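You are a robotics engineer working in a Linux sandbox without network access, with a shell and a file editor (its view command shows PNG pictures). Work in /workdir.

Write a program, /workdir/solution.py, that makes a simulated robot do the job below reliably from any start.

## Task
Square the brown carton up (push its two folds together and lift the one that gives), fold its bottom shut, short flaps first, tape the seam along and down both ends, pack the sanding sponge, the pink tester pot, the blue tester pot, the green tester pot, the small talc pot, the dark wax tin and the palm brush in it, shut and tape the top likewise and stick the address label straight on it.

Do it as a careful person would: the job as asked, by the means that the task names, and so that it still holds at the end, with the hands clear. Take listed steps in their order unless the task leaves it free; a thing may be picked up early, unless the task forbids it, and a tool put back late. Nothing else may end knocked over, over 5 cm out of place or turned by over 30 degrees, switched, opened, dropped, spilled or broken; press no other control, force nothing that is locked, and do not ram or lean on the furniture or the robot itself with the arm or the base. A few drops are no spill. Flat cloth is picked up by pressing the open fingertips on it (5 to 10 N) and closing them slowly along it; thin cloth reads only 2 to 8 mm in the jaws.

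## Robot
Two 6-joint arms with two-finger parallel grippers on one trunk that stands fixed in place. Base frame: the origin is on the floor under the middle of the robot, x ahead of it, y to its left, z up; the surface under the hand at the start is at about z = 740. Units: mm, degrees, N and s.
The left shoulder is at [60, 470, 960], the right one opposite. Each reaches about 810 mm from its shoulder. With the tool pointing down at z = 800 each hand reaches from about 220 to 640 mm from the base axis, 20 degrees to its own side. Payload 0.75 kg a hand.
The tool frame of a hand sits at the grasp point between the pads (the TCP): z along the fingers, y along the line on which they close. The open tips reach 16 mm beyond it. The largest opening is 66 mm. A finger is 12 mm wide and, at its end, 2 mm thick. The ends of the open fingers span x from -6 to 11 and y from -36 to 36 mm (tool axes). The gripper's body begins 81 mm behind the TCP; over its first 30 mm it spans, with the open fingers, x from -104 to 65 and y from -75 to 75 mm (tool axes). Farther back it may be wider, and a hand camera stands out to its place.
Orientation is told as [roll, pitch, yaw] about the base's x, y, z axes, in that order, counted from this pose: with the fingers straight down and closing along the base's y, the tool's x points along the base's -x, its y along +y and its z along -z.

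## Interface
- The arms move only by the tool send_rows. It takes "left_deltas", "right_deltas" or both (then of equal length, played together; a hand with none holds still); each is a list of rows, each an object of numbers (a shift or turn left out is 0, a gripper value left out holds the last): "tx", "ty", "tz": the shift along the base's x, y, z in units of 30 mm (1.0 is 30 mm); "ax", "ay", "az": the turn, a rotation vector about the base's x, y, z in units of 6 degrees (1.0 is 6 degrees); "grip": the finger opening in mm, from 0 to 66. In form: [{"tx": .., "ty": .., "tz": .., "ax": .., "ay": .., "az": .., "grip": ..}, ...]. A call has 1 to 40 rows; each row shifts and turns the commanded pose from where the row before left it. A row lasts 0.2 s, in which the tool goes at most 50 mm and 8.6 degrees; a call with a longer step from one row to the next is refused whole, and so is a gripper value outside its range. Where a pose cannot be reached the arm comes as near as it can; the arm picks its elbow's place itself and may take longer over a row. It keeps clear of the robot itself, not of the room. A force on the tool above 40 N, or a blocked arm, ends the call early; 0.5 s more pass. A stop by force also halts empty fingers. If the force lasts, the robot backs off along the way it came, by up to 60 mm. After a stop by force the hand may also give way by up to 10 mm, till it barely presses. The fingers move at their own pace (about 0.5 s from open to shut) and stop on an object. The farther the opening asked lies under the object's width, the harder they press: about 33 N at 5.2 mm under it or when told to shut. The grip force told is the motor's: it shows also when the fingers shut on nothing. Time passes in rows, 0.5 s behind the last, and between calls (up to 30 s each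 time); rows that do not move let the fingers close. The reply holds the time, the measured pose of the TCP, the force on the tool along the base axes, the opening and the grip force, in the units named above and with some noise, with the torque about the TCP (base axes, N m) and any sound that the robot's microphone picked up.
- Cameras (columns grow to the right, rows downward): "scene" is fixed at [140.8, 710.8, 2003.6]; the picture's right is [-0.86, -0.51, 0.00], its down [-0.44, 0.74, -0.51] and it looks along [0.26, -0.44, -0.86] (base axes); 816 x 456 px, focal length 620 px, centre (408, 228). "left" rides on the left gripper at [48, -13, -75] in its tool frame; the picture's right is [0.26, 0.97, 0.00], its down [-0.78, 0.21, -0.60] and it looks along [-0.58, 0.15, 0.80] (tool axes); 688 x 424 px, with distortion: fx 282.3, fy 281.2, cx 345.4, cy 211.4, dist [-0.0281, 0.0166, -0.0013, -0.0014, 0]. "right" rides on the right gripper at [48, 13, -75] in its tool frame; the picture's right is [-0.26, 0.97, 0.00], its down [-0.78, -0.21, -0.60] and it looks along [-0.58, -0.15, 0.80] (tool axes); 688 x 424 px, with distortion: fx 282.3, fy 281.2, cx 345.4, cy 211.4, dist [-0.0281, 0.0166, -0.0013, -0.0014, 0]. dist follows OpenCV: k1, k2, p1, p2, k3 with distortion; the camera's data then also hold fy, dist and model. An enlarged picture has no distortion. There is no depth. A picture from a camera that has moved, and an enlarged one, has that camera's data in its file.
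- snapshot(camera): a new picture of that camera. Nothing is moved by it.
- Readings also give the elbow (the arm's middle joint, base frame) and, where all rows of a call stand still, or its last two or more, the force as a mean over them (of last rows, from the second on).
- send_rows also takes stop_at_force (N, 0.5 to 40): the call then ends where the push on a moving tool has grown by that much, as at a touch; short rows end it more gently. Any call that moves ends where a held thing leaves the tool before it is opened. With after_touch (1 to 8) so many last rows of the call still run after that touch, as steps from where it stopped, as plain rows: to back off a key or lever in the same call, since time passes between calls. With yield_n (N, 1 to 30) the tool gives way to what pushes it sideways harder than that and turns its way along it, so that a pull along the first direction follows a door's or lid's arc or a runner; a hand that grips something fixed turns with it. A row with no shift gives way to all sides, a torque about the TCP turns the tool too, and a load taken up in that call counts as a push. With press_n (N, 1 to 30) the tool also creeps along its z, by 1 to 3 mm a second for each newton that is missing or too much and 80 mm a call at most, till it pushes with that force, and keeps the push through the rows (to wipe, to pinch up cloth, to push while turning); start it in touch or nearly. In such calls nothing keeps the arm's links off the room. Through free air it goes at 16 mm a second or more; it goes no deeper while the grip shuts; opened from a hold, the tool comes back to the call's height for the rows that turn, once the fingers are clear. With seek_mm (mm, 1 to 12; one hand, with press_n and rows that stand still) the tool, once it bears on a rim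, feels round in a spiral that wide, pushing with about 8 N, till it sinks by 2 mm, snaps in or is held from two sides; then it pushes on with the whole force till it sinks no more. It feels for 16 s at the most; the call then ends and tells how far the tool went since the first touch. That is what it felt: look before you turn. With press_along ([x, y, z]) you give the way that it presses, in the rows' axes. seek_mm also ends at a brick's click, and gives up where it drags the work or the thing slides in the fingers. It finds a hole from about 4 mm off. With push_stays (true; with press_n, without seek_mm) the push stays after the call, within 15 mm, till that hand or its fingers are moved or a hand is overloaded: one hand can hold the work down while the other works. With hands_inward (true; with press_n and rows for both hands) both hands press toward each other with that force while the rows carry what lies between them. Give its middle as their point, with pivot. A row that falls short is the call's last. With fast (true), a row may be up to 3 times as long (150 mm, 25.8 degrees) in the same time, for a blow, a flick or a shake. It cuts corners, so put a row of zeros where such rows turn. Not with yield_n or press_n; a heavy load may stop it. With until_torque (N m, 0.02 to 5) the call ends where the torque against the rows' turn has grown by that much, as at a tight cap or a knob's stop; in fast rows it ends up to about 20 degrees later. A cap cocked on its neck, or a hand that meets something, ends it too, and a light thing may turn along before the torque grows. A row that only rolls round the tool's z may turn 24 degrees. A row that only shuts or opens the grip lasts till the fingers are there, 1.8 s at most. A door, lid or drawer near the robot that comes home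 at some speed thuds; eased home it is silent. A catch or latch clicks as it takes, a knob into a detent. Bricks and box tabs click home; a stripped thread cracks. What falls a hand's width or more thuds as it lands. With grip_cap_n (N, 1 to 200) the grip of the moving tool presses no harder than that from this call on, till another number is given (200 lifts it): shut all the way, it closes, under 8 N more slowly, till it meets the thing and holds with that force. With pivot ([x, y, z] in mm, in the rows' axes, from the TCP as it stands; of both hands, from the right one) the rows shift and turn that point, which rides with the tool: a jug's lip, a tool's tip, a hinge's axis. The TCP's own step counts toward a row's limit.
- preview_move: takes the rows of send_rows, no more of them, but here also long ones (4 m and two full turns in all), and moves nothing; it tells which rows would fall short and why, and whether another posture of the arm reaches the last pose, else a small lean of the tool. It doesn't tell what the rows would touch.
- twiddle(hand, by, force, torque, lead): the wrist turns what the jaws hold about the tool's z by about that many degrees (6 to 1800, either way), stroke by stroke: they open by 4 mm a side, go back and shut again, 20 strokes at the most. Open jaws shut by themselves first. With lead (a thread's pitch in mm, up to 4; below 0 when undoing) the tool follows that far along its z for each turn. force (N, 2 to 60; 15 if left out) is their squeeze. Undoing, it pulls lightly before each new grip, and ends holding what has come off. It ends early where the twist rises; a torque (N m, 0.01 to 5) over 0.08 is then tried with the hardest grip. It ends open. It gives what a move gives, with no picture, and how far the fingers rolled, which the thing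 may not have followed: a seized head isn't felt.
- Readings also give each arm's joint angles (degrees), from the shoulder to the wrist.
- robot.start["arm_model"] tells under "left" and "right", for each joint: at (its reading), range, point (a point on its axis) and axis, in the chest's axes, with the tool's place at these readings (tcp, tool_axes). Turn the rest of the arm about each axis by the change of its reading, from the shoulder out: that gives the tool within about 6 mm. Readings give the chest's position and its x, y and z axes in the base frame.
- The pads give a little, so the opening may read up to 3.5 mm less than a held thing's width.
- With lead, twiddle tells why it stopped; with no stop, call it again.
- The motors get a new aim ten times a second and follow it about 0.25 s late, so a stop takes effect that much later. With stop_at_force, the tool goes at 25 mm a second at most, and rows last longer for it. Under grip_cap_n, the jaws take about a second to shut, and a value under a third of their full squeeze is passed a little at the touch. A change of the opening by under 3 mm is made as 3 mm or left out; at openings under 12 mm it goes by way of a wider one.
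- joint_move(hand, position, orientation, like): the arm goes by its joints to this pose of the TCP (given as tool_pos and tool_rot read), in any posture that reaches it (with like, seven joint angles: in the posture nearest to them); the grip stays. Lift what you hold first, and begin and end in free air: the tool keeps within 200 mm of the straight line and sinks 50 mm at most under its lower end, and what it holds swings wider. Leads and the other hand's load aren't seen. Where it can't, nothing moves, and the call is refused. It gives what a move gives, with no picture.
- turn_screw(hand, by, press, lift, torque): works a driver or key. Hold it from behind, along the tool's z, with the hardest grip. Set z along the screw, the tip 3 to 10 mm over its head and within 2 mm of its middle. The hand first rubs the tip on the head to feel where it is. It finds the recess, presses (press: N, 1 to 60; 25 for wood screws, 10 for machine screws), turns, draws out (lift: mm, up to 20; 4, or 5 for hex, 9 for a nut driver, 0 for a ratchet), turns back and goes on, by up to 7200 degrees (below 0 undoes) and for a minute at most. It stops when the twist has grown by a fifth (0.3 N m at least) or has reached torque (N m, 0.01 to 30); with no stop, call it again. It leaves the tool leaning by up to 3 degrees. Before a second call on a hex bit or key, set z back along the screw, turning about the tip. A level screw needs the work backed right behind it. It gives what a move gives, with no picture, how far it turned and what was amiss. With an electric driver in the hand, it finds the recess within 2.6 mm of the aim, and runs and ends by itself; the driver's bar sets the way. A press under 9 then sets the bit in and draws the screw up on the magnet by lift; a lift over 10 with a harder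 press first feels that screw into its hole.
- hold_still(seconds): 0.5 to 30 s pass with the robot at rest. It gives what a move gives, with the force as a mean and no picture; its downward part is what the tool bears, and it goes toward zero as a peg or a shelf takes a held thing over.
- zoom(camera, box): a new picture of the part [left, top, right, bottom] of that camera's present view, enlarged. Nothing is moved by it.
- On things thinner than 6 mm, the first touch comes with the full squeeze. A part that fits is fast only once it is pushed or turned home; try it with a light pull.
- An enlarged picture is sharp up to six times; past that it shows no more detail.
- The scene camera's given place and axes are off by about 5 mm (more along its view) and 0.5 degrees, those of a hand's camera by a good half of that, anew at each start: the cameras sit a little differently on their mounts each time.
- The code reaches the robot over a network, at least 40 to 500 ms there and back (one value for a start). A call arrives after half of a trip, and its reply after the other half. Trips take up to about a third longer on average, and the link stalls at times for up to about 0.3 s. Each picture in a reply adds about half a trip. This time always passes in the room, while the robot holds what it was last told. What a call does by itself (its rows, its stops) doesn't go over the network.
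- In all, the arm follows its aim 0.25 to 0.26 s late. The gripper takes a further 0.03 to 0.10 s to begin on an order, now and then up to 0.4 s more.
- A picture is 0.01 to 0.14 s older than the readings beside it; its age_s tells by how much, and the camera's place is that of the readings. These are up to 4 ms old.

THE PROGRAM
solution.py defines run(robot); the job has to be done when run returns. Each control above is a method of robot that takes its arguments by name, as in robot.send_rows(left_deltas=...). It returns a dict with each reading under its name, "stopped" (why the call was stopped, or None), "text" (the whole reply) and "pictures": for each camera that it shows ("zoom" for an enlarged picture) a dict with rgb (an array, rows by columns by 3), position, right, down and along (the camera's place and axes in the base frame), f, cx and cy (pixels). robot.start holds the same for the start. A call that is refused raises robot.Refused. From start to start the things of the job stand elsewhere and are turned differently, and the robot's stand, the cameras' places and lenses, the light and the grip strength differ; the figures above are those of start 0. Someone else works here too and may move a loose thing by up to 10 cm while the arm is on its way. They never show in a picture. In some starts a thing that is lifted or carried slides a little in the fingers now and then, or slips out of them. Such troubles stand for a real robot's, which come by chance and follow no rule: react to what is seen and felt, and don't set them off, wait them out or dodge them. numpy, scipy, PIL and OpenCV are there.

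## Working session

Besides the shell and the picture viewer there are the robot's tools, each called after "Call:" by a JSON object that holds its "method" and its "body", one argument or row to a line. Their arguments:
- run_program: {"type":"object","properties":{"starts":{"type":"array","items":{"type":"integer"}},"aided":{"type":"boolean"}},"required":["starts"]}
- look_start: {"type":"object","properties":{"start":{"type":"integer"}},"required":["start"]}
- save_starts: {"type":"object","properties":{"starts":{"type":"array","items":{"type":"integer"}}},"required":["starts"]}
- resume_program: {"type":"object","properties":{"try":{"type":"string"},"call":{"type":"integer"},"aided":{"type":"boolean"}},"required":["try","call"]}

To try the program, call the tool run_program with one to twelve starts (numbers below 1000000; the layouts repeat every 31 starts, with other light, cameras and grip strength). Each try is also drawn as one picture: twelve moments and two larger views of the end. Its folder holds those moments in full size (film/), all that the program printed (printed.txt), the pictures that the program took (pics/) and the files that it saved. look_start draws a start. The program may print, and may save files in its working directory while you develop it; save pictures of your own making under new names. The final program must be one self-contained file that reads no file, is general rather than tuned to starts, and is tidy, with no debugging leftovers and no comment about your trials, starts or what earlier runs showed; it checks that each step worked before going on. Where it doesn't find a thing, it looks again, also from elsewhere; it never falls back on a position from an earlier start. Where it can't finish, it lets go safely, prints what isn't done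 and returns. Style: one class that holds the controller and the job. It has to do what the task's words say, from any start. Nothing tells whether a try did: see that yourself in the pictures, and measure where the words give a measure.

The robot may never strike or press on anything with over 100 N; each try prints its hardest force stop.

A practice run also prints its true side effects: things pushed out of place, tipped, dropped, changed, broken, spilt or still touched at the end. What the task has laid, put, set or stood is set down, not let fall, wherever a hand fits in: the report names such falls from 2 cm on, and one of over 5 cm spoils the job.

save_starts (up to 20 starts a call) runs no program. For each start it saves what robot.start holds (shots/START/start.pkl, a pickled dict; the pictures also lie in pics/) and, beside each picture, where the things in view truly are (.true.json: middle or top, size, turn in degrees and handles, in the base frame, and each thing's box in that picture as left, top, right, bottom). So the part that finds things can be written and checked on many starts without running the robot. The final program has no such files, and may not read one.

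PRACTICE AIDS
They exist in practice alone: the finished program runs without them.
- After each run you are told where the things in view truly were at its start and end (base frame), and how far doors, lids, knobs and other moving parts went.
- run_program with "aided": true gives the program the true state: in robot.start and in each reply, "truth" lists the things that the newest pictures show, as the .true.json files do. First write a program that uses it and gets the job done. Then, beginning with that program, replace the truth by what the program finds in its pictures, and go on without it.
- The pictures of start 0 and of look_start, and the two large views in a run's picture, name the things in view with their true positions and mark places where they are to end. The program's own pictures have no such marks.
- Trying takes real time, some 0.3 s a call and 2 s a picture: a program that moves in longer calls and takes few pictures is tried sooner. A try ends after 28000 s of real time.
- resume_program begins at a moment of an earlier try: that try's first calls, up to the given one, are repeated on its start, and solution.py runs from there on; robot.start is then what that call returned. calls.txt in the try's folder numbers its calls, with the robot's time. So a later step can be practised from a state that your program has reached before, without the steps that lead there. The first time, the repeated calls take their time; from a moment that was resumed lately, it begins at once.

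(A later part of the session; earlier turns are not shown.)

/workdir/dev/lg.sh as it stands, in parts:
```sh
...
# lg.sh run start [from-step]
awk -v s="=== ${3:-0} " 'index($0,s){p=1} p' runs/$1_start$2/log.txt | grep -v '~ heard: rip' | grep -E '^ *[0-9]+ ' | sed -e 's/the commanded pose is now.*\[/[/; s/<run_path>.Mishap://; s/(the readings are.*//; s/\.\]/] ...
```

Call:
{"method": "run_program", "body": {
  "starts": [100,20,21,22,23,24,25,26,27,28,29,30],
  "aided": false
}}

```text
start 100: the program did not end by itself; ended at 1660 s after 703 calls; force stops 1, the hardest at 53 N; side effects: kit label is still touched; kit label does not stay where it was left; picture: runs/088_start100/film.png
truly, at the start (base frame, mm): brown carton middle [371.0, 202.0, 742.0], turned -94.0 degrees; sanding sponge middle [535.0, 405.0, 752.0], turned -87.0 degrees; brown carton inside top [321.0, 205.0, 828.0], turned -94.0 degrees; pink tester pot middle [354.0, 465.0, 762.0], turned 104.0 degrees; blue tester pot middle [241.0, 502.0, 762.0], turned -40.0 degrees; green tester pot middle [378.0, 378.0, 762.0], turned 2.0 degrees; small talc pot middle [474.0, 561.0, 762.0], turned 125.0 degrees; dark wax tin middle [358.0, 582.0, 753.0], turned 3.0 degrees; palm brush middle [260.0, 388.0, 761.0], turned -84.0 degrees; address label middle [472.0, -310.0, 815.0], turned -90.0 degrees; brown carton back bottom flap middle [261.0, 39.0, 752.0], turned to 0.0 degrees (shut 90.0, open 0.0); brown carton back wall middle [360.0, 32.0, 752.0], turned to 178.0 degrees (shut 90.0, open 0.0); brown carton back top flap middle [458.0, 26.0, 752.0], turned to 0.0 degrees (shut 90.0, open 0.0); brown carton front bottom flap middle [272.0, 209.0, 742.0], turned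 to 0.0 degrees (shut 90.0, open 0.0); brown carton left bottom flap middle [279.0, 243.0, 749.0], turned to 0.0 degrees (shut 90.0, open 0.0); brown carton left wall middle [373.0, 237.0, 749.0], turned to 2.0 degrees (shut 90.0, open 0.0)
truly, at the end (base frame, mm): brown carton middle [461.0, 128.0, 797.0], turned -25.0 degrees; address label middle [419.0, 45.0, 905.0], turned -114.0 degrees; brown carton left top flap middle [356.0, 82.0, 849.0], turned to 90.7 degrees (shut 90.0, open 0.0); brown carton back top flap middle [412.0, 7.0, 853.0], turned to 90.1 degrees (shut 90.0, open 0.0); brown carton front top flap middle [443.0, 88.0, 853.0], turned to 90.3 degrees (shut 90.0, open 0.0); brown carton left wall middle [317.0, 99.0, 797.0], turned to 87.8 degrees (shut 90.0, open 0.0); brown carton back wall middle [393.0, -33.0, 797.0], turned to 92.2 degrees (shut 90.0, open 0.0); brown carton right wall middle [538.0, -4.0, 797.0], turned to 87.8 degrees (shut 90.0, open 0.0); red tape gun middle [444.0, -177.0, 769.0], turned -9.0 degrees; label feeder middle [498.0, -310.0, 777.0], turned -90.0 degrees; carton leaflet middle [689.0, 340.0, 873.0], turned -90.0 degrees
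truly, parts that move: brown carton back bottom flap turns from 90 (shut) to 0 (open) degrees: 0 at the start, -0.2 to 90.4 on the way, 90 at the end; brown carton back wall turns from 90 (shut) to 0 (open) degrees: 178 at the start, 45 to 178 on the way, 92.2 at the end; brown carton back top flap turns from 90 (shut) to 0 (open) degrees: 0 at the start, -34.9 to 90.4 on the way, 90.1 at the end; brown carton front bottom flap turns from 90 (shut) to 0 (open) degrees: 0 at the start, -0.9 to 90.4 on the way, 90 at the end; brown carton left bottom flap turns from 90 (shut) to 0 (open) degrees: 0 at the start, -18.5 to 149.5 on the way, 89.8 at the end; brown carton left wall turns from 90 (shut) to 0 (open) degrees: 2 at the start, 2 to 135 on the way, 87.8 at the end; brown carton left top flap turns from 90 (shut) to 0 (open) degrees: 0 at the start, -49 to 147.7 on the way, 90.7 at the end; brown carton front top flap turns from 90 (shut) to 0 (open) degrees: 0 at the start, -39.7 to 90.3 on the way, 90.3 at the end
Trouble: the tape has not taken
Trouble: the carton is not on its bottom
WATCHDOG

start 20: the program ran to its end; ended at 1363 s after 573 calls; force stops 0; side effects: none; picture: runs/088_start20/film.png
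truly, at the start (base frame, mm): brown carton middle [497.0, 155.0, 742.0], turned -90.0 degrees; sanding sponge middle [639.0, 393.0, 752.0], turned -110.0 degrees; brown carton inside top [447.0, 155.0, 828.0], turned -90.0 degrees; pink tester pot middle [378.0, 367.0, 762.0], turned 50.0 degrees; blue tester pot middle [554.0, 422.0, 762.0], turned -2.0 degrees; green tester pot middle [324.0, 190.0, 762.0], turned -74.0 degrees; small talc pot middle [542.0, 505.0, 762.0], turned -95.0 degrees; dark wax tin middle [438.0, 521.0, 753.0], turned 169.0 degrees; palm brush middle [435.0, 444.0, 761.0], turned -16.0 degrees; address label middle [572.0, -360.0, 815.0], turned -90.0 degrees; brown carton back bottom flap middle [398.0, -15.0, 752.0], turned to 0.0 degrees (shut 90.0, open 0.0); brown carton front bottom flap middle [398.0, 155.0, 742.0], turned to 0.0 degrees (shut 90.0, open 0.0); brown carton left bottom flap middle [402.0, 190.0, 749.0], turned to 0.0 degrees (shut 90.0, open 0.0); brown carton back wall middle [497.0, -15.0, 752.0], turned to 178.0 degrees (shut 90.0, open 0.0); brown carton left wall middle [497.0, 190.0, 749.0], turned to 2.0 degrees (shut 90.0, open 0.0); cross rail middle [512.0, 624.0, 746.0], turned 0.0 degrees
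truly, at the end (base frame, mm): brown carton middle [456.0, 52.0, 797.0], turned -30.0 degrees; address label middle [424.0, -27.0, 855.0], turned 61.0 degrees; rose apron middle [405.0, 790.0, 766.0], turned -90.0 degrees; cross rail middle [512.0, 624.0, 746.0], turned 0.0 degrees; rose apron middle [475.0, 790.0, 766.0], turned -90.0 degrees; cross rail middle [512.0, 680.0, 746.0], turned 0.0 degrees
truly, parts that move: brown carton back bottom flap turns from 90 (shut) to 0 (open) degrees: 0 at the start, -0.9 to 90.3 on the way, 90 at the end; brown carton front bottom flap turns from 90 (shut) to 0 (open) degrees: 0 at the start, -1.1 to 90.4 on the way, 90 at the end; brown carton left bottom flap turns from 90 (shut) to 0 (open) degrees: 0 at the start, -19 to 151 on the way, 89.7 at the end; brown carton back wall turns from 90 (shut) to 0 (open) degrees: 178 at the start, 45 to 178 on the way, 92.3 at the end; brown carton left wall turns from 90 (shut) to 0 (open) degrees: 2 at the start, 2 to 135 on the way, 87.7 at the end; brown carton left top flap turns from 90 (shut) to 0 (open) degrees: 0 at the start, -48.4 to 151 on the way, 92 at the end; brown carton right wall turns from 90 (shut) to 0 (open) degrees: 2 at the start, 2 to 135 on the way, 87.7 at the end; brown carton right bottom flap turns from 90 (shut) to 0 (open) degrees: -0 at the start, -18.2 to 148.4 on the way, 89.8 at the end

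start 21: the program ran to its end; ended at 1393 s after 676 calls; force stops 0; side effects: none; picture: runs/088_start21/film.png
truly, at the start (base frame, mm): brown carton middle [397.0, 55.0, 742.0], turned -90.0 degrees; sanding sponge middle [535.0, 255.0, 752.0], turned -87.0 degrees; brown carton inside top [347.0, 55.0, 828.0], turned -90.0 degrees; pink tester pot middle [367.0, 211.0, 762.0], turned -156.0 degrees; blue tester pot middle [448.0, 405.0, 762.0], turned 179.0 degrees; green tester pot middle [460.0, 291.0, 762.0], turned -75.0 degrees; small talc pot middle [239.0, 358.0, 762.0], turned 173.0 degrees; dark wax tin middle [373.0, 347.0, 753.0], turned -62.0 degrees; palm brush middle [280.0, 429.0, 761.0], turned 48.0 degrees; address label middle [472.0, -460.0, 815.0], turned -90.0 degrees; brown carton front bottom flap middle [298.0, 55.0, 742.0], turned to 0.0 degrees (shut 90.0, open 0.0); brown carton left wall middle [397.0, 90.0, 749.0], turned to 2.0 degrees (shut 90.0, open 0.0); brown carton left bottom flap middle [302.0, 90.0, 749.0], turned to 0.0 degrees (shut 90.0, open 0.0); brown carton back wall middle [397.0, -115.0, 752.0], turned to 178.0 degrees (shut 90.0, open 0.0); brown carton back bottom flap middle [298.0, -115.0, 752.0], turned to 0.0 degrees (shut 90.0, open 0.0); brown carton front top flap middle [496.0, 55.0, 742.0], turned to 0.0 degrees (shut 90.0, open 0.0)
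truly, at the end (base frame, mm): brown carton middle [480.0, 9.0, 797.0], turned -32.0 degrees; address label middle [435.0, -63.0, 855.0], turned -121.0 degrees; rose apron middle [305.0, 690.0, 766.0], turned -90.0 degrees; rose apron middle [375.0, 690.0, 766.0], turned -90.0 degrees; cross rail middle [412.0, 580.0, 746.0], turned 0.0 degrees; rose apron middle [445.0, 690.0, 766.0], turned -90.0 degrees; drying board middle [412.0, 690.0, 747.0], turned -90.0 degrees; cross rail middle [412.0, 524.0, 746.0], turned 0.0 degrees; rose apron middle [515.0, 690.0, 766.0], turned -90.0 degrees; label feeder middle [498.0, -460.0, 777.0], turned -90.0 degrees
truly, parts that move: brown carton front bottom flap turns from 90 (shut) to 0 (open) degrees: 0 at the start, -1.4 to 90.5 on the way, 90 at the end; brown carton left wall turns from 90 (shut) to 0 (open) degrees: 2 at the start, 2 to 135 on the way, 87.8 at the end; brown carton left bottom flap turns from 90 (shut) to 0 (open) degrees: 0 at the start, -20.3 to 153.2 on the way, 89.7 at the end; brown carton back wall turns from 90 (shut) to 0 (open) degrees: 178 at the start, 45 to 178 on the way, 92.2 at the end; brown carton back bottom flap turns from 90 (shut) to 0 (open) degrees: 0 at the start, -0.9 to 90.4 on the way, 90 at the end; brown carton front top flap turns from 90 (shut) to 0 (open) degrees: 0 at the start, -40.2 to 90.4 on the way, 90.3 at the end; brown carton left top flap turns from 90 (shut) to 0 (open) degrees: 0 at the start, -48.4 to 151.2 on the way, 92.1 at the end; brown carton right wall turns from 90 (shut) to 0 (open) degrees: 2 at the start, 2 to 135 on the way, 87.8 at the end
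Trouble: the gun has slipped out of the hand
Trouble: the gun has slipped out of the hand

start 22: the program ran to its end; ended at 1128 s after 569 calls; force stops 0; side effects: none; picture: runs/088_start22/film.png
truly, at the start (base frame, mm): brown carton middle [497.0, 155.0, 742.0], turned -90.0 degrees; sanding sponge middle [635.0, 355.0, 752.0], turned -87.0 degrees; brown carton inside top [447.0, 155.0, 828.0], turned -90.0 degrees; pink tester pot middle [347.0, 336.0, 762.0], turned 22.0 degrees; blue tester pot middle [449.0, 344.0, 762.0], turned -71.0 degrees; green tester pot middle [539.0, 517.0, 762.0], turned -99.0 degrees; small talc pot middle [375.0, 502.0, 762.0], turned 138.0 degrees; dark wax tin middle [477.0, 430.0, 753.0], turned -98.0 degrees; palm brush middle [546.0, 398.0, 761.0], turned 171.0 degrees; address label middle [572.0, -360.0, 815.0], turned -90.0 degrees; brown carton back bottom flap middle [398.0, -15.0, 752.0], turned to 0.0 degrees (shut 90.0, open 0.0); brown carton back wall middle [497.0, -15.0, 752.0], turned to 178.0 degrees (shut 90.0, open 0.0); brown carton front bottom flap middle [398.0, 155.0, 742.0], turned to 0.0 degrees (shut 90.0, open 0.0); brown carton left bottom flap middle [402.0, 190.0, 749.0], turned to 0.0 degrees (shut 90.0, open 0.0); brown carton left wall middle [497.0, 190.0, 749.0], turned to 2.0 degrees (shut 90.0, open 0.0); brown carton back top flap middle [596.0, -15.0, 752.0], turned to 0.0 degrees (shut 90.0, open 0.0)
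truly, at the end (base frame, mm): brown carton middle [454.0, 61.0, 797.0], turned -27.0 degrees; address label middle [414.0, -15.0, 855.0], turned -116.0 degrees; cross rail middle [512.0, 624.0, 746.0], turned 0.0 degrees; cross rail middle [512.0, 680.0, 746.0], turned 0.0 degrees
truly, parts that move: brown carton back bottom flap turns from 90 (shut) to 0 (open) degrees: 0 at the start, -1.3 to 90.3 on the way, 90 at the end; brown carton back wall turns from 90 (shut) to 0 (open) degrees: 178 at the start, 45 to 178 on the way, 92.2 at the end; brown carton front bottom flap turns from 90 (shut) to 0 (open) degrees: 0 at the start, -1.4 to 90.4 on the way, 90 at the end; brown carton left bottom flap turns from 90 (shut) to 0 (open) degrees: 0 at the start, -20 to 150.9 on the way, 89.7 at the end; brown carton left wall turns from 90 (shut) to 0 (open) degrees: 2 at the start, 2 to 135 on the way, 87.8 at the end; brown carton back top flap turns from 90 (shut) to 0 (open) degrees: 0 at the start, -34.4 to 90.4 on the way, 90.3 at the end; brown carton right bottom flap turns from 90 (shut) to 0 (open) degrees: -0 at the start, -18.8 to 150.1 on the way, 89.8 at the end; brown carton right wall turns from 90 (shut) to 0 (open) degrees: 2 at the start, 2 to 135 on the way, 87.8 at the end

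start 23: the program ran to its end; ended at 1207 s after 579 calls; force stops 0; side effects: none; picture: runs/088_start23/film.png
truly, at the start (base frame, mm): brown carton middle [497.0, 55.0, 742.0], turned -90.0 degrees; sanding sponge middle [635.0, 255.0, 752.0], turned -87.0 degrees; brown carton inside top [447.0, 55.0, 828.0], turned -90.0 degrees; pink tester pot middle [382.0, 240.0, 762.0], turned -96.0 degrees; blue tester pot middle [459.0, 266.0, 762.0], turned 70.0 degrees; green tester pot middle [542.0, 240.0, 762.0], turned -78.0 degrees; small talc pot middle [324.0, 383.0, 762.0], turned -97.0 degrees; dark wax tin middle [478.0, 367.0, 753.0], turned 173.0 degrees; palm brush middle [606.0, 350.0, 761.0], turned -31.0 degrees; address label middle [572.0, -460.0, 815.0], turned -90.0 degrees; brown carton back bottom flap middle [398.0, -115.0, 752.0], turned to 0.0 degrees (shut 90.0, open 0.0); brown carton front bottom flap middle [398.0, 55.0, 742.0], turned to 0.0 degrees (shut 90.0, open 0.0); brown carton left bottom flap middle [402.0, 90.0, 749.0], turned to 0.0 degrees (shut 90.0, open 0.0); brown carton back wall middle [497.0, -115.0, 752.0], turned to 178.0 degrees (shut 90.0, open 0.0); brown carton left wall middle [497.0, 90.0, 749.0], turned to 2.0 degrees (shut 90.0, open 0.0); cross rail middle [512.0, 524.0, 746.0], turned 0.0 degrees
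truly, at the end (base frame, mm): brown carton middle [477.0, -1.0, 797.0], turned -31.0 degrees; address label middle [432.0, -73.0, 855.0], turned -123.0 degrees; cross rail middle [512.0, 580.0, 746.0], turned 0.0 degrees; cross rail middle [512.0, 524.0, 746.0], turned 0.0 degrees
truly, parts that move: brown carton back bottom flap turns from 90 (shut) to 0 (open) degrees: 0 at the start, -0.6 to 90.3 on the way, 90 at the end; brown carton front bottom flap turns from 90 (shut) to 0 (open) degrees: 0 at the start, -1.2 to 90.3 on the way, 90 at the end; brown carton left bottom flap turns from 90 (shut) to 0 (open) degrees: 0 at the start, -18.7 to 151.3 on the way, 89.7 at the end; brown carton back wall turns from 90 (shut) to 0 (open) degrees: 178 at the start, 45 to 178 on the way, 92.3 at the end; brown carton left wall turns from 90 (shut) to 0 (open) degrees: 2 at the start, 2 to 135 on the way, 87.7 at the end; brown carton right bottom flap turns from 90 (shut) to 0 (open) degrees: -0 at the start, -18.5 to 147.2 on the way, 89.7 at the end; brown carton left top flap turns from 90 (shut) to 0 (open) degrees: 0 at the start, -45 to 150.2 on the way, 91.6 at the end; brown carton front top flap turns from 90 (shut) to 0 (open) degrees: 0 at the start, -33.4 to 90.3 on the way, 90.2 at the end

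start 24: the program ran to its end; ended at 1349 s after 682 calls; force stops 0; side effects: none; picture: runs/088_start24/film.png
truly, at the start (base frame, mm): brown carton middle [497.0, 205.0, 742.0], turned -90.0 degrees; sanding sponge middle [645.0, 438.0, 752.0], turned 88.0 degrees; brown carton inside top [447.0, 205.0, 828.0], turned -90.0 degrees; pink tester pot middle [446.0, 442.0, 762.0], turned 150.0 degrees; blue tester pot middle [650.0, 520.0, 762.0], turned 89.0 degrees; green tester pot middle [522.0, 560.0, 762.0], turned 80.0 degrees; small talc pot middle [356.0, 489.0, 762.0], turned 91.0 degrees; dark wax tin middle [476.0, 363.0, 753.0], turned -78.0 degrees; palm brush middle [543.0, 378.0, 761.0], turned -90.0 degrees; address label middle [572.0, -310.0, 815.0], turned -90.0 degrees; brown carton back bottom flap middle [398.0, 35.0, 752.0], turned to 0.0 degrees (shut 90.0, open 0.0); brown carton back wall middle [497.0, 35.0, 752.0], turned to 178.0 degrees (shut 90.0, open 0.0); brown carton front bottom flap middle [398.0, 205.0, 742.0], turned to 0.0 degrees (shut 90.0, open 0.0); brown carton left bottom flap middle [402.0, 240.0, 749.0], turned to 0.0 degrees (shut 90.0, open 0.0); red tape gun middle [510.0, -176.0, 769.0], turned 2.0 degrees; brown carton back top flap middle [596.0, 35.0, 752.0], turned to 0.0 degrees (shut 90.0, open 0.0)
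truly, at the end (base frame, mm): brown carton middle [457.0, 107.0, 797.0], turned -24.0 degrees; address label middle [419.0, 28.0, 855.0], turned -117.0 degrees; cross rail middle [512.0, 674.0, 746.0], turned 0.0 degrees
truly, parts that move: brown carton back bottom flap turns from 90 (shut) to 0 (open) degrees: 0 at the start, -1.4 to 90.3 on the way, 90 at the end; brown carton back wall turns from 90 (shut) to 0 (open) degrees: 178 at the start, 45 to 178 on the way, 92.3 at the end; brown carton front bottom flap turns from 90 (shut) to 0 (open) degrees: 0 at the start, -1.4 to 90.4 on the way, 90 at the end; brown carton left bottom flap turns from 90 (shut) to 0 (open) degrees: 0 at the start, -19.6 to 150.7 on the way, 89.7 at the end; brown carton back top flap turns from 90 (shut) to 0 (open) degrees: 0 at the start, -33.2 to 90.4 on the way, 90.2 at the end; brown carton left wall turns from 90 (shut) to 0 (open) degrees: 2 at the start, 2 to 135 on the way, 87.7 at the end; brown carton left top flap turns from 90 (shut) to 0 (open) degrees: 0 at the start, -47.7 to 149.9 on the way, 91.4 at the end; brown carton front top flap turns from 90 (shut) to 0 (open) degrees: 0 at the start, -37.1 to 90.3 on the way, 90.2 at the end
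Trouble: the tape has not taken

start 25: the program did not end by itself; ended at 1393 s after 582 calls; force stops 0; side effects: none; picture: runs/088_start25/film.png
truly, at the start (base frame, mm): brown carton middle [444.0, 192.0, 742.0], turned -95.0 degrees; sanding sponge middle [532.0, 534.0, 752.0], turned -107.0 degrees; brown carton inside top [394.0, 196.0, 828.0], turned -95.0 degrees; pink tester pot middle [227.0, 403.0, 762.0], turned -30.0 degrees; blue tester pot middle [377.0, 393.0, 762.0], turned 75.0 degrees; green tester pot middle [378.0, 466.0, 762.0], turned -7.0 degrees; small talc pot middle [267.0, 525.0, 762.0], turned -56.0 degrees; dark wax tin middle [392.0, 585.0, 753.0], turned 77.0 degrees; palm brush middle [296.0, 356.0, 761.0], turned 107.0 degrees; address label middle [472.0, -310.0, 815.0], turned -90.0 degrees; brown carton back bottom flap middle [331.0, 30.0, 752.0], turned to 0.0 degrees (shut 90.0, open 0.0); brown carton back wall middle [430.0, 22.0, 752.0], turned to 178.0 degrees (shut 90.0, open 0.0); brown carton front bottom flap middle [345.0, 200.0, 742.0], turned to 0.0 degrees (shut 90.0, open 0.0); red tape gun middle [411.0, -176.0, 769.0], turned 2.0 degrees; brown carton left bottom flap middle [352.0, 234.0, 749.0], turned to 0.0 degrees (shut 90.0, open 0.0); brown carton back top flap middle [528.0, 14.0, 752.0], turned to 0.0 degrees (shut 90.0, open 0.0)
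truly, at the end (base frame, mm): brown carton middle [465.0, 125.0, 797.0], turned -26.0 degrees; address label middle [418.0, 48.0, 855.0], turned -119.0 degrees; brown carton left top flap middle [358.0, 81.0, 844.0], turned to 96.2 degrees (shut 90.0, open 0.0); brown carton left wall middle [319.0, 99.0, 797.0], turned to 89.1 degrees (shut 90.0, open 0.0); brown carton back top flap middle [411.0, 6.0, 853.0], turned to 90.5 degrees (shut 90.0, open 0.0); brown carton front top flap middle [446.0, 86.0, 853.0], turned to 90.6 degrees (shut 90.0, open 0.0); brown carton back wall middle [392.0, -33.0, 797.0], turned to 90.9 degrees (shut 90.0, open 0.0); brown carton front bottom flap middle [446.0, 86.0, 742.0], turned to 90.0 degrees (shut 90.0, open 0.0); red tape gun middle [448.0, -164.0, 769.0], turned -14.0 degrees; carton leaflet middle [693.0, 341.0, 873.0], turned -90.0 degrees; cross rail middle [412.0, 674.0, 746.0], turned 0.0 degrees; cross rail middle [412.0, 730.0, 746.0], turned 0.0 degrees
truly, parts that move: brown carton back bottom flap turns from 90 (shut) to 0 (open) degrees: 0 at the start, -2.4 to 90.5 on the way, 90 at the end; brown carton back wall turns from 90 (shut) to 0 (open) degrees: 178 at the start, 45 to 178 on the way, 90.9 at the end; brown carton front bottom flap turns from 90 (shut) to 0 (open) degrees: 0 at the start, -17.1 to 90.5 on the way, 90 at the end; brown carton left bottom flap turns from 90 (shut) to 0 (open) degrees: 0 at the start, -20.1 to 148.6 on the way, 89.7 at the end; brown carton back top flap turns from 90 (shut) to 0 (open) degrees: 0 at the start, -35.4 to 90.8 on the way, 90.5 at the end; brown carton left wall turns from 90 (shut) to 0 (open) degrees: 2 at the start, 2 to 135 on the way, 89.1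 at the end; brown carton left top flap turns from 90 (shut) to 0 (open) degrees: 0 at the start, -49.2 to 148.5 on the way, 96.2 at the end; brown carton right bottom flap turns from 90 (shut) to 0 (open) degrees: -0 at the start, -18.6 to 153.3 on the way, 89.7 at the end
WATCHDOG

start 26: the program ran to its end; ended at 1197 s after 564 calls; force stops 0; side effects: none; picture: runs/088_start26/film.png
truly, at the start (base frame, mm): brown carton middle [386.0, 153.0, 742.0], turned -72.0 degrees; sanding sponge middle [507.0, 547.0, 752.0], turned -137.0 degrees; brown carton inside top [339.0, 137.0, 828.0], turned -72.0 degrees; pink tester pot middle [252.0, 428.0, 762.0], turned -23.0 degrees; blue tester pot middle [302.0, 561.0, 762.0], turned -136.0 degrees; green tester pot middle [251.0, 336.0, 762.0], turned -20.0 degrees; small talc pot middle [386.0, 527.0, 762.0], turned 49.0 degrees; dark wax tin middle [464.0, 396.0, 753.0], turned -148.0 degrees; palm brush middle [377.0, 405.0, 761.0], turned 102.0 degrees; address label middle [476.0, -365.0, 815.0], turned -95.0 degrees; brown carton back bottom flap middle [346.0, -39.0, 752.0], turned to 0.0 degrees (shut 90.0, open 0.0); brown carton back wall middle [440.0, -8.0, 752.0], turned to 178.0 degrees (shut 90.0, open 0.0); brown carton front bottom flap middle [293.0, 122.0, 742.0], turned to 0.0 degrees (shut 90.0, open 0.0); brown carton left bottom flap middle [285.0, 156.0, 749.0], turned to 0.0 degrees (shut 90.0, open 0.0); brown carton left wall middle [375.0, 186.0, 749.0], turned to 2.0 degrees (shut 90.0, open 0.0); brown carton back top flap middle [534.0, 23.0, 752.0], turned to 0.0 degrees (shut 90.0, open 0.0)
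truly, at the end (base frame, mm): brown carton middle [458.0, 67.0, 797.0], turned -25.0 degrees; address label middle [426.0, -15.0, 855.0], turned -115.0 degrees; rose apron middle [305.0, 790.0, 766.0], turned -90.0 degrees; cross rail middle [412.0, 624.0, 746.0], turned 0.0 degrees; cross rail middle [412.0, 680.0, 746.0], turned 0.0 degrees; rose apron middle [375.0, 790.0, 766.0], turned -90.0 degrees; rose apron middle [445.0, 790.0, 766.0], turned -90.0 degrees; drying board middle [412.0, 790.0, 747.0], turned -90.0 degrees
truly, parts that move: brown carton back bottom flap turns from 90 (shut) to 0 (open) degrees: 0 at the start, -1.5 to 90.3 on the way, 90 at the end; brown carton back wall turns from 90 (shut) to 0 (open) degrees: 178 at the start, 45 to 178 on the way, 92.2 at the end; brown carton front bottom flap turns from 90 (shut) to 0 (open) degrees: 0 at the start, -1.4 to 90.4 on the way, 90 at the end; brown carton left bottom flap turns from 90 (shut) to 0 (open) degrees: 0 at the start, -19.2 to 152.1 on the way, 89.7 at the end; brown carton left wall turns from 90 (shut) to 0 (open) degrees: 2 at the start, 2 to 135 on the way, 87.8 at the end; brown carton back top flap turns from 90 (shut) to 0 (open) degrees: 0 at the start, -35.5 to 90.4 on the way, 90.2 at the end; brown carton left top flap turns from 90 (shut) to 0 (open) degrees: 0 at the start, -47.6 to 149.5 on the way, 91.1 at the end; brown carton front top flap turns from 90 (shut) to 0 (open) degrees: 0 at the start, -39.8 to 90.4 on the way, 90.2 at the end

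start 27: the program ran to its end; ended at 1257 s after 593 calls; force stops 0; side effects: none; picture: runs/088_start27/film.png
truly, at the start (base frame, mm): brown carton middle [383.0, 165.0, 742.0], turned -104.0 degrees; sanding sponge middle [532.0, 331.0, 752.0], turned -111.0 degrees; brown carton inside top [335.0, 178.0, 828.0], turned -104.0 degrees; pink tester pot middle [373.0, 468.0, 762.0], turned 133.0 degrees; blue tester pot middle [339.0, 565.0, 762.0], turned 32.0 degrees; green tester pot middle [442.0, 361.0, 762.0], turned -155.0 degrees; small talc pot middle [256.0, 398.0, 762.0], turned -172.0 degrees; dark wax tin middle [354.0, 367.0, 753.0], turned 31.0 degrees; palm brush middle [475.0, 487.0, 761.0], turned 98.0 degrees; address label middle [443.0, -375.0, 815.0], turned -90.0 degrees; brown carton back wall middle [342.0, 1.0, 752.0], turned to 178.0 degrees (shut 90.0, open 0.0); brown carton back top flap middle [437.0, -24.0, 752.0], turned to 0.0 degrees (shut 90.0, open 0.0); brown carton back bottom flap middle [246.0, 25.0, 752.0], turned to 0.0 degrees (shut 90.0, open 0.0); brown carton front top flap middle [479.0, 141.0, 742.0], turned to 0.0 degrees (shut 90.0, open 0.0); brown carton left wall middle [392.0, 199.0, 749.0], turned to 2.0 degrees (shut 90.0, open 0.0); brown carton front bottom flap middle [288.0, 190.0, 742.0], turned to 0.0 degrees (shut 90.0, open 0.0)
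truly, at the end (base frame, mm): brown carton middle [449.0, 73.0, 797.0], turned -28.0 degrees; address label middle [415.0, -11.0, 855.0], turned 63.0 degrees; rose apron middle [305.0, 790.0, 766.0], turned -90.0 degrees; cross rail middle [412.0, 624.0, 746.0], turned 0.0 degrees; cross rail middle [412.0, 680.0, 746.0], turned 0.0 degrees; rose apron middle [375.0, 790.0, 766.0], turned -90.0 degrees; rose apron middle [445.0, 790.0, 766.0], turned -90.0 degrees; drying board middle [412.0, 790.0, 747.0], turned -90.0 degrees
truly, parts that move: brown carton back wall turns from 90 (shut) to 0 (open) degrees: 178 at the start, 45 to 178 on the way, 92.3 at the end; brown carton back top flap turns from 90 (shut) to 0 (open) degrees: 0 at the start, -35.3 to 90.4 on the way, 90.2 at the end; brown carton back bottom flap turns from 90 (shut) to 0 (open) degrees: 0 at the start, -1.1 to 90.3 on the way, 90 at the end; brown carton front top flap turns from 90 (shut) to 0 (open) degrees: 0 at the start, -41.1 to 90.3 on the way, 90.2 at the end; brown carton left wall turns from 90 (shut) to 0 (open) degrees: 2 at the start, 2 to 135 on the way, 87.7 at the end; brown carton front bottom flap turns from 90 (shut) to 0 (open) degrees: 0 at the start, -1.4 to 90.3 on the way, 90 at the end; brown carton left bottom flap turns from 90 (shut) to 0 (open) degrees: 0 at the start, -18.8 to 148.4 on the way, 89.7 at the end; brown carton right wall turns from 90 (shut) to 0 (open) degrees: 2 at the start, 2 to 135 on the way, 87.7 at the end

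start 28: the program ran to its end; ended at 1265 s after 630 calls; force stops 1, the hardest at 40 N; side effects: none; picture: runs/088_start28/film.png
truly, at the start (base frame, mm): brown carton middle [317.0, 32.0, 742.0], turned -76.0 degrees; sanding sponge middle [455.0, 289.0, 752.0], turned 118.0 degrees; brown carton inside top [269.0, 19.0, 828.0], turned -76.0 degrees; pink tester pot middle [264.0, 264.0, 762.0], turned -129.0 degrees; blue tester pot middle [315.0, 406.0, 762.0], turned -178.0 degrees; green tester pot middle [251.0, 337.0, 762.0], turned 99.0 degrees; small talc pot middle [494.0, 187.0, 762.0], turned 160.0 degrees; dark wax tin middle [393.0, 411.0, 753.0], turned 2.0 degrees; palm brush middle [471.0, 390.0, 761.0], turned -160.0 degrees; brown carton left wall middle [309.0, 66.0, 749.0], turned to 2.0 degrees (shut 90.0, open 0.0); brown carton left bottom flap middle [217.0, 42.0, 749.0], turned to 0.0 degrees (shut 90.0, open 0.0); brown carton front bottom flap middle [221.0, 7.0, 742.0], turned to 0.0 degrees (shut 90.0, open 0.0); brown carton left top flap middle [401.0, 89.0, 749.0], turned to 0.0 degrees (shut 90.0, open 0.0); brown carton front top flap middle [413.0, 56.0, 742.0], turned to 0.0 degrees (shut 90.0, open 0.0); brown carton back wall middle [359.0, -133.0, 752.0], turned to 178.0 degrees (shut 90.0, open 0.0); brown carton back bottom flap middle [263.0, -157.0, 752.0], turned to 0.0 degrees (shut 90.0, open 0.0)
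truly, at the end (base frame, mm): brown carton middle [463.0, 0.0, 797.0], turned -32.0 degrees; address label middle [411.0, -75.0, 855.0], turned -123.0 degrees; rose apron middle [305.0, 690.0, 766.0], turned -90.0 degrees; rose apron middle [375.0, 690.0, 766.0], turned -90.0 degrees; cross rail middle [412.0, 580.0, 746.0], turned 0.0 degrees; rose apron middle [445.0, 690.0, 766.0], turned -90.0 degrees; cross rail middle [412.0, 524.0, 746.0], turned 0.0 degrees; drying board middle [412.0, 690.0, 747.0], turned -90.0 degrees; rose apron middle [515.0, 690.0, 766.0], turned -90.0 degrees
truly, parts that move: brown carton left wall turns from 90 (shut) to 0 (open) degrees: 2 at the start, 2 to 135 on the way, 87.7 at the end; brown carton left bottom flap turns from 90 (shut) to 0 (open) degrees: 0 at the start, -17.7 to 150.2 on the way, 89.7 at the end; brown carton front bottom flap turns from 90 (shut) to 0 (open) degrees: 0 at the start, -1.4 to 90.3 on the way, 90 at the end; brown carton left top flap turns from 90 (shut) to 0 (open) degrees: 0 at the start, -48.1 to 148.8 on the way, 90.6 at the end; brown carton front top flap turns from 90 (shut) to 0 (open) degrees: 0 at the start, -37.8 to 90.3 on the way, 90.2 at the end; brown carton back wall turns from 90 (shut) to 0 (open) degrees: 178 at the start, 45 to 178 on the way, 92.3 at the end; brown carton back bottom flap turns from 90 (shut) to 0 (open) degrees: 0 at the start, -1.5 to 90.3 on the way, 90 at the end; brown carton right top flap turns from 90 (shut) to 0 (open) degrees: -0 at the start, -49.3 to 149.3 on the way, 91.1 at the end
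Trouble: the gun has slipped out of the hand

start 29: the program ran to its end; ended at 1223 s after 618 calls; force stops 0; side effects: none; picture: runs/088_start29/film.png
truly, at the start (base frame, mm): sanding sponge middle [520.0, 271.0, 752.0], turned 99.0 degrees; brown carton inside top [296.0, 31.0, 828.0], turned -84.0 degrees; pink tester pot middle [366.0, 292.0, 762.0], turned 121.0 degrees; blue tester pot middle [443.0, 291.0, 762.0], turned -23.0 degrees; green tester pot middle [510.0, 381.0, 762.0], turned 0.0 degrees; small talc pot middle [252.0, 448.0, 762.0], turned 143.0 degrees; dark wax tin middle [266.0, 260.0, 753.0], turned 55.0 degrees; palm brush middle [344.0, 404.0, 761.0], turned -154.0 degrees; address label middle [472.0, -460.0, 815.0], turned -90.0 degrees; brown carton left wall middle [342.0, 71.0, 749.0], turned to 2.0 degrees (shut 90.0, open 0.0); brown carton front top flap middle [444.0, 46.0, 742.0], turned to 0.0 degrees (shut 90.0, open 0.0); brown carton left top flap middle [437.0, 80.0, 749.0], turned to 0.0 degrees (shut 90.0, open 0.0); brown carton front bottom flap middle [247.0, 26.0, 742.0], turned to 0.0 degrees (shut 90.0, open 0.0); brown carton left bottom flap middle [248.0, 61.0, 749.0], turned to 0.0 degrees (shut 90.0, open 0.0); brown carton back wall middle [363.0, -133.0, 752.0], turned to 178.0 degrees (shut 90.0, open 0.0); brown carton back top flap middle [461.0, -124.0, 752.0], turned to 0.0 degrees (shut 90.0, open 0.0)
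truly, at the end (base frame, mm): brown carton middle [477.0, 12.0, 797.0], turned -30.0 degrees; address label middle [434.0, -66.0, 855.0], turned -120.0 degrees; rose apron middle [305.0, 690.0, 766.0], turned -90.0 degrees; rose apron middle [375.0, 690.0, 766.0], turned -90.0 degrees; cross rail middle [412.0, 580.0, 746.0], turned 0.0 degrees; rose apron middle [445.0, 690.0, 766.0], turned -90.0 degrees; drying board middle [412.0, 690.0, 747.0], turned -90.0 degrees; cross rail middle [412.0, 524.0, 746.0], turned 0.0 degrees; label feeder middle [498.0, -460.0, 777.0], turned -90.0 degrees; rose apron middle [515.0, 690.0, 766.0], turned -90.0 degrees
truly, parts that move: brown carton left wall turns from 90 (shut) to 0 (open) degrees: 2 at the start, 2 to 135 on the way, 87.8 at the end; brown carton front top flap turns from 90 (shut) to 0 (open) degrees: 0 at the start, -39.4 to 90.3 on the way, 90.3 at the end; brown carton left top flap turns from 90 (shut) to 0 (open) degrees: 0 at the start, -47.2 to 147.9 on the way, 90.1 at the end; brown carton front bottom flap turns from 90 (shut) to 0 (open) degrees: 0 at the start, -1.4 to 90.4 on the way, 90.1 at the end; brown carton left bottom flap turns from 90 (shut) to 0 (open) degrees: 0 at the start, -18.4 to 152 on the way, 89.7 at the end; brown carton back wall turns from 90 (shut) to 0 (open) degrees: 178 at the start, 45 to 178 on the way, 92.2 at the end; brown carton back top flap turns from 90 (shut) to 0 (open) degrees: 0 at the start, -35.4 to 90.4 on the way, 90.2 at the end; brown carton back bottom flap turns from 90 (shut) to 0 (open) degrees: 0 at the start, -0.4 to 90.3 on the way, 90 at the end

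start 30: the program did not end by itself; ended at 1604 s after 742 calls; force stops 0; side effects: none; picture: runs/088_start30/film.png
truly, at the start (base frame, mm): brown carton middle [385.0, 170.0, 742.0], turned -100.0 degrees; sanding sponge middle [430.0, 525.0, 752.0], turned 153.0 degrees; brown carton inside top [337.0, 178.0, 828.0], turned -100.0 degrees; pink tester pot middle [238.0, 391.0, 762.0], turned -157.0 degrees; blue tester pot middle [333.0, 367.0, 762.0], turned -107.0 degrees; green tester pot middle [341.0, 432.0, 762.0], turned -93.0 degrees; small talc pot middle [479.0, 405.0, 762.0], turned 100.0 degrees; dark wax tin middle [531.0, 329.0, 753.0], turned -83.0 degrees; palm brush middle [527.0, 505.0, 761.0], turned 110.0 degrees; address label middle [498.0, -368.0, 815.0], turned -93.0 degrees; brown carton back bottom flap middle [258.0, 20.0, 752.0], turned to 0.0 degrees (shut 90.0, open 0.0); brown carton back wall middle [355.0, 2.0, 752.0], turned to 178.0 degrees (shut 90.0, open 0.0); brown carton front bottom flap middle [288.0, 187.0, 742.0], turned to 0.0 degrees (shut 90.0, open 0.0); brown carton back top flap middle [453.0, -15.0, 752.0], turned to 0.0 degrees (shut 90.0, open 0.0); brown carton left bottom flap middle [298.0, 221.0, 749.0], turned to 0.0 degrees (shut 90.0, open 0.0); brown carton left wall middle [392.0, 204.0, 749.0], turned to 2.0 degrees (shut 90.0, open 0.0)
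truly, at the end (base frame, mm): brown carton middle [471.0, 75.0, 797.0], turned -28.0 degrees; address label middle [429.0, -1.0, 855.0], turned -121.0 degrees; brown carton left top flap middle [364.0, 36.0, 849.0], turned to 90.0 degrees (shut 90.0, open 0.0); brown carton back top flap middle [415.0, -43.0, 853.0], turned to 90.1 degrees (shut 90.0, open 0.0); brown carton front top flap middle [450.0, 37.0, 853.0], turned to 90.2 degrees (shut 90.0, open 0.0); brown carton left wall middle [325.0, 55.0, 797.0], turned to 87.7 degrees (shut 90.0, open 0.0); brown carton back wall middle [394.0, -81.0, 797.0], turned to 92.3 degrees (shut 90.0, open 0.0); brown carton right top flap middle [501.0, -41.0, 849.0], turned to 90.4 degrees (shut 90.0, open 0.0); brown carton right wall middle [540.0, -60.0, 797.0], turned to 87.7 degrees (shut 90.0, open 0.0); red tape gun middle [449.0, -218.0, 769.0], turned -1.0 degrees; carton leaflet middle [688.0, 275.0, 873.0], turned -90.0 degrees; label feeder middle [524.0, -369.0, 777.0], turned -93.0 degrees
truly, parts that move: brown carton back bottom flap turns from 90 (shut) to 0 (open) degrees: 0 at the start, -0.7 to 90.3 on the way, 90 at the end; brown carton back wall turns from 90 (shut) to 0 (open) degrees: 178 at the start, 45 to 178 on the way, 92.3 at the end; brown carton front bottom flap turns from 90 (shut) to 0 (open) degrees: 0 at the start, -0.8 to 90.3 on the way, 90 at the end; brown carton back top flap turns from 90 (shut) to 0 (open) degrees: 0 at the start, -34.3 to 90.4 on the way, 90.1 at the end; brown carton left bottom flap turns from 90 (shut) to 0 (open) degrees: 0 at the start, -19.6 to 149.4 on the way, 89.7 at the end; brown carton left wall turns from 90 (shut) to 0 (open) degrees: 2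 at the start, 2 to 135 on the way, 87.7 at the end; brown carton left top flap turns from 90 (shut) to 0 (open) degrees: 0 at the start, -46.1 to 146.9 on the way, 90 at the end; brown carton right top flap turns from 90 (shut) to 0 (open) degrees: -0 at the start, -46.8 to 148.4 on the way, 90.4 at the end
Trouble: the tape has not taken
Trouble: the tape has not taken
WATCHDOG
```

```bash
cd /workdir; for s in 100 20 21 22 23 24 25 26 27 28 29 30; do d=runs/088_start$s; echo "$s sol $(date -r $d/solution.py +%T) cal $(date -r $d/cal.pkl +%T) log $(date -r $d/log.txt +%T) film $(date -r $d/film.png +%T) | $(grep -E '=== (4|7|15|16|17) ' $d/log.txt | sed 's/.*real \([0-9]*\).*/\1/' | tr '\n' ' ') | $(tail -1 $d/log.txt | cut -c1-60)"; done; nproc; uptime
```

```text
100 sol 13:14:35 cal 13:17:22 log 14:07:20 film 00:00:00 | 581 1923 2494 3143  | 1627   !! short right row 27 (row 27: joint 6 at its end (1 
20 sol 13:12:38 cal 13:15:10 log 14:00:22 film 00:00:00 | 539 1261 1837 2464 2842  | 1363 END real 2863.32
21 sol 13:12:46 cal 13:15:01 log 14:05:30 film 00:00:00 | 524 1403 1906 2645 3143  | 1393 END real 3164.27
22 sol 13:12:40 cal 13:14:52 log 13:54:28 film 00:00:00 | 421 1100 1559 2157 2486  | 1128 END real 2507.79
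23 sol 13:13:35 cal 13:15:52 log 13:55:22 film 00:00:00 | 454 1098 1581 2131 2484  | 1207 END real 2506.02
24 sol 13:13:43 cal 13:15:59 log 14:01:06 film 00:00:00 | 461 1393 1904 2450 2790  | 1349 END real 2842.66
25 sol 13:14:30 cal 13:17:10 log 13:56:30 film 00:00:00 | 565 1356 1887 2491  | 1332 label plan (25, -20, np.float64(-25.34190656738753)) 3.
26 sol 13:14:36 cal 13:16:55 log 13:55:37 film 00:00:00 | 428 1067 1545 2113 2438  | 1197 END real 2459.54
27 sol 13:13:43 cal 13:15:57 log 13:55:56 film 00:00:00 | 509 1151 1620 2168 2511  | 1257 END real 2532.54
28 sol 13:12:46 cal 13:15:12 log 14:00:46 film 00:00:00 | 526 1329 1810 2402 2858  | 1265 END real 2880.04
29 sol 13:13:41 cal 13:16:04 log 13:55:21 film 00:00:00 | 424 1078 1598 2146 2448  | 1223 END real 2499.34
30 sol 13:14:39 cal 13:17:14 log 14:07:15 film 00:00:00 | 494 1149 1652 2982  | 1566  label seen [-7.  1.  4.] -1.5 0.41
2
 14:19:55 up 22:13,  0 users,  load average: 0.53, 0.14, 0.17
```

```bash
cd /workdir && for s in 100 20 21 22 23 24 25 26 27 28 29 30; do echo "#$s"; grep -E "LET GO|taped|tape seen|label seen|!! stopped|!! short" runs/088_start$s/log.txt | sed -e "s/'rip', /r/g; s/<run_path>.Mishap://; s/(the readings are.*//" | cut -c1-140; done
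```

```text
#100
 627 taped False [rrrr'snap']
 633 tape seen [-0. -0. nan]
 633 !! LET GO  the tape has not taken ['seal']
 820 taped True [rrrrrrrrrrr'snap']
 826 tape seen [0.2 0.2 nan]
 847   !! stopped stopped in row 1 (right hand): the arm was blocked (hand on something outside); the commanded pose is now the measured one
 866   !! stopped stopped in row 8 (left hand): the force on the tool passed its limit at 53 N 
 885 !! LET GO  the carton is not on its bottom ['turn_over']
1605 taped True [rrrrrrrrrr'snap']
1611 tape seen [0.2 0.2 nan]
1616  label seen [ -7. 135.   4.] 0.0 0.11
1627   !! short right row 27 (row 27: joint 6 at its end (1 is at the shoulder); short by 6.0 mm and 5.0 degrees) ['lay_label', 'peel_label'
#20
 528 taped True [rrrrrrrrrrrrr'snap']
 534 tape seen [0.2 0.2 nan]
1194 taped True [rrrrrrrrrrrr'snap']
1200 tape seen [0.2 0.2 nan]
1204  label seen [ -77. -141.    4.] 30.0 0.14
1274   !! short right row 25 (row 25: the arm can't take that pose from this posture; short by 23.0 mm and 5.0 degrees) ['lay_label', 'park'
1307  label seen [5. 3. 4.] 1.5 0.48
#21
 399   !! stopped stopped in row 10 (right hand): the held thing left the tool; the commanded pose is now the measured one
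 402 !! LET GO  the gun has slipped out of the hand ['seal', 'take_gun', 'take_gun', 'move', 'follow']
 586 taped True [rrrrrrrrrrr'snap']
 593 tape seen [0.2 nan nan]
1073   !! stopped stopped in row 7 (right hand): the held thing left the tool; the commanded pose is now the measured one
1076 !! LET GO  the gun has slipped out of the hand ['seal', 'take_gun', 'take_gun', 'move', 'follow']
1092   !! short left  row 5 (row 5: the arm is stretched; short by 10.0 mm and 0.0 degrees) ['let_go', '<lambda>', 'shift', 'move']
1231 taped True [rrrrrrrrrrr'snap']
1239 tape seen [0.2 nan nan]
1242  label seen [-36. 155.   4.] 27.0 0.13
1340  label seen [-4. -0.  4.] 0.0 0.52
#22
 420 taped True [rrrrrrrrrrr'snap']
 426 tape seen [0.2 0.2 nan]
 981 taped True [rrrrrrrrrrr'snap']
 988 tape seen [0.2 0.1 nan]
 990  label seen [151.  34.   4.] 25.5 0.14
1046   !! short right row 20 (row 20: joint 6 at its end (1 is at the shoulder); short by 24.0 mm and 3.0 degrees) ['lay_label', 'park', 'sw
1078  label seen [-5.  2.  4.] 0.0 0.55
#23
 468 taped True [rrrrrrrrrr'snap']
 475 tape seen [0.2 0.2 nan]
1051 taped True [rrrrrrrrrrrr'snap']
1057 tape seen [0.2 0.1 nan]
1060  label seen [ -86. -148.    4.] 30.0 0.11
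1069   !! short right row 25 (row 25: the arm can't take that pose from this posture; short by 8.0 mm and 5.0 degrees) ['lay_label', 'peel_l
1155  label seen [-4.  2.  4.] -1.5 0.51
#24
 455 taped True [rrrrrrrrr'snap']
 461 tape seen [ 0.2 -0.   nan]
 461 !! LET GO  the tape has not taken ['seal']
 592 taped True [rrrrrrrrrrr'snap']
 597 tape seen [0.2 0.2 nan]
1188 taped True [rrrrrrrrrr'snap']
1194 tape seen [0.2 0.2 nan]
1198  label seen [-174.   15.    4.] 24.0 0.13
1252   !! short right row 20 (row 20: the arm can't take that pose from this posture; short by 36.0 mm and 3.0 degrees) ['lay_label', 'park'
1282  label seen [-5.  2.  4.] -1.5 0.43
#25
 459   !! stopped stopped in row 15 (right hand): the held thing left the tool; the commanded pose is now the measured one
 622 taped True [rrrrrrrrrrr'snap']
 628 tape seen [0.2 0.2 nan]
1310 taped True [rrrrrrrrrrr'snap']
1316 tape seen [0.2 0.2 nan]
1321  label seen [ -5. 137.   4.] -3.0 0.1
#26
 450 taped True [rrrrrrrrrrr'snap']
 458 tape seen [0.2 0.  nan]
1045 taped True [rrrrrrrrrrrr'snap']
1052 tape seen [0.2 0.1 nan]
1056  label seen [ -33. -180.    4.] 0.0 0.1
1065   !! short right row 18 (row 18: the arm can't take that pose from this posture; short by 5.0 mm and 3.0 degrees) ['lay_label', 'peel_l
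1116   !! short right row 21 (row 21: the arm can't take that pose from this posture; short by 31.0 mm and 3.0 degrees) ['lay_label', 'park'
1146  label seen [ 2. -4.  4.] 0.0 0.5
#27
 502 taped True [rrrrrrrrrrr'snap']
 510 tape seen [0.2 nan nan]
1096 taped True [rrrrrrrrrrrr'snap']
1104 tape seen [0.2 nan nan]
1107  label seen [ -81. -169.    4.] 27.0 0.1
1116   !! short right row 21 (row 21: the arm can't take that pose from this posture; short by 10.0 mm and 4.0 degrees) ['lay_label', 'peel_
1206  label seen [ 6. -6.  4.] 1.5 0.43
#28
 395   !! stopped stopped in row 8 (right hand): the held thing left the tool; the commanded pose is now the measured one
 397 !! LET GO  the gun has slipped out of the hand ['seal', 'take_gun', 'take_gun', 'move', 'follow']
 416   !! short left  row 9 (row 9: the arm is stretched; short by 10.0 mm and 5.0 degrees) ['press_long_flaps', 'approach', 'swing', 'glide
 542 taped True [rrrrrrrrrrr'snap']
 550 tape seen [0.2 nan nan]
 591   !! stopped stopped in row 2 (left hand): the force on the tool passed its limit at 40 N 
1111 taped True [rrrrrrrrrrr'snap']
1117 tape seen [0.2 0.2 nan]
1120  label seen [ -94. -134.    4.] 30.0 0.14
1129   !! short right row 27 (row 27: the arm can't take that pose from this posture; short by 9.0 mm and 4.0 degrees) ['lay_label', 'peel_l
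1166   !! short left  row 12 (row 12: the arm would meet the other arm; short by 4.0 mm and 0.0 degrees) ['persist', 'stick_label', 'lay_lab
1184   !! short right row 16 (row 16: the arm can't take that pose from this posture; short by 7.0 mm and 1.0 degrees) ['lay_label', 'park',
1213  label seen [-10.  -4.   4.] -1.5 0.48
#29
 456 taped True [rrrrrrrrrrr'snap']
 463 tape seen [0.2 0.1 nan]
1058 taped True [rrrrrrrrrrrr'snap']
1065 tape seen [0.2 0.1 nan]
1068  label seen [ 70. 172.   4.] 30.0 0.12
1128   !! short right row 18 (row 18: the arm can't take that pose from this posture; short by 21.0 mm and 2.0 degrees) ['lay_label', 'park'
1156  label seen [-3. -2.  4.] 0.0 0.49
#30
 530 taped True [rrrrrrrrrrrr'snap']
 536 tape seen [0.2 0.2 nan]
1156 taped False [rrrrrrrrr'snap', r'snap']
1162 tape seen [0.2 0.  nan]
1162 !! LET GO  the tape has not taken ['seal']
1314 taped False [rrrrrrrrr'snap', r'snap']
1320 tape seen [0.2 0.  nan]
1320 !! LET GO  the tape has not taken ['seal']
1458 taped True [rrrrrrrrrrr'snap']
1464 tape seen [0.2 0.1 nan]
1468  label seen [-11. 119.   4.] 21.0 0.11
1477   !! short right row 25 (row 25: the arm can't take that pose from this posture; short by 5.0 mm and 3.0 degrees) ['lay_label', 'peel_l
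1534   !! short right row 19 (row 19: the arm can't take that pose from this posture; short by 28.0 mm and 3.0 degrees) ['lay_label', 'park'
1566  label seen [-7.  1.  4.] -1.5 0.41
```

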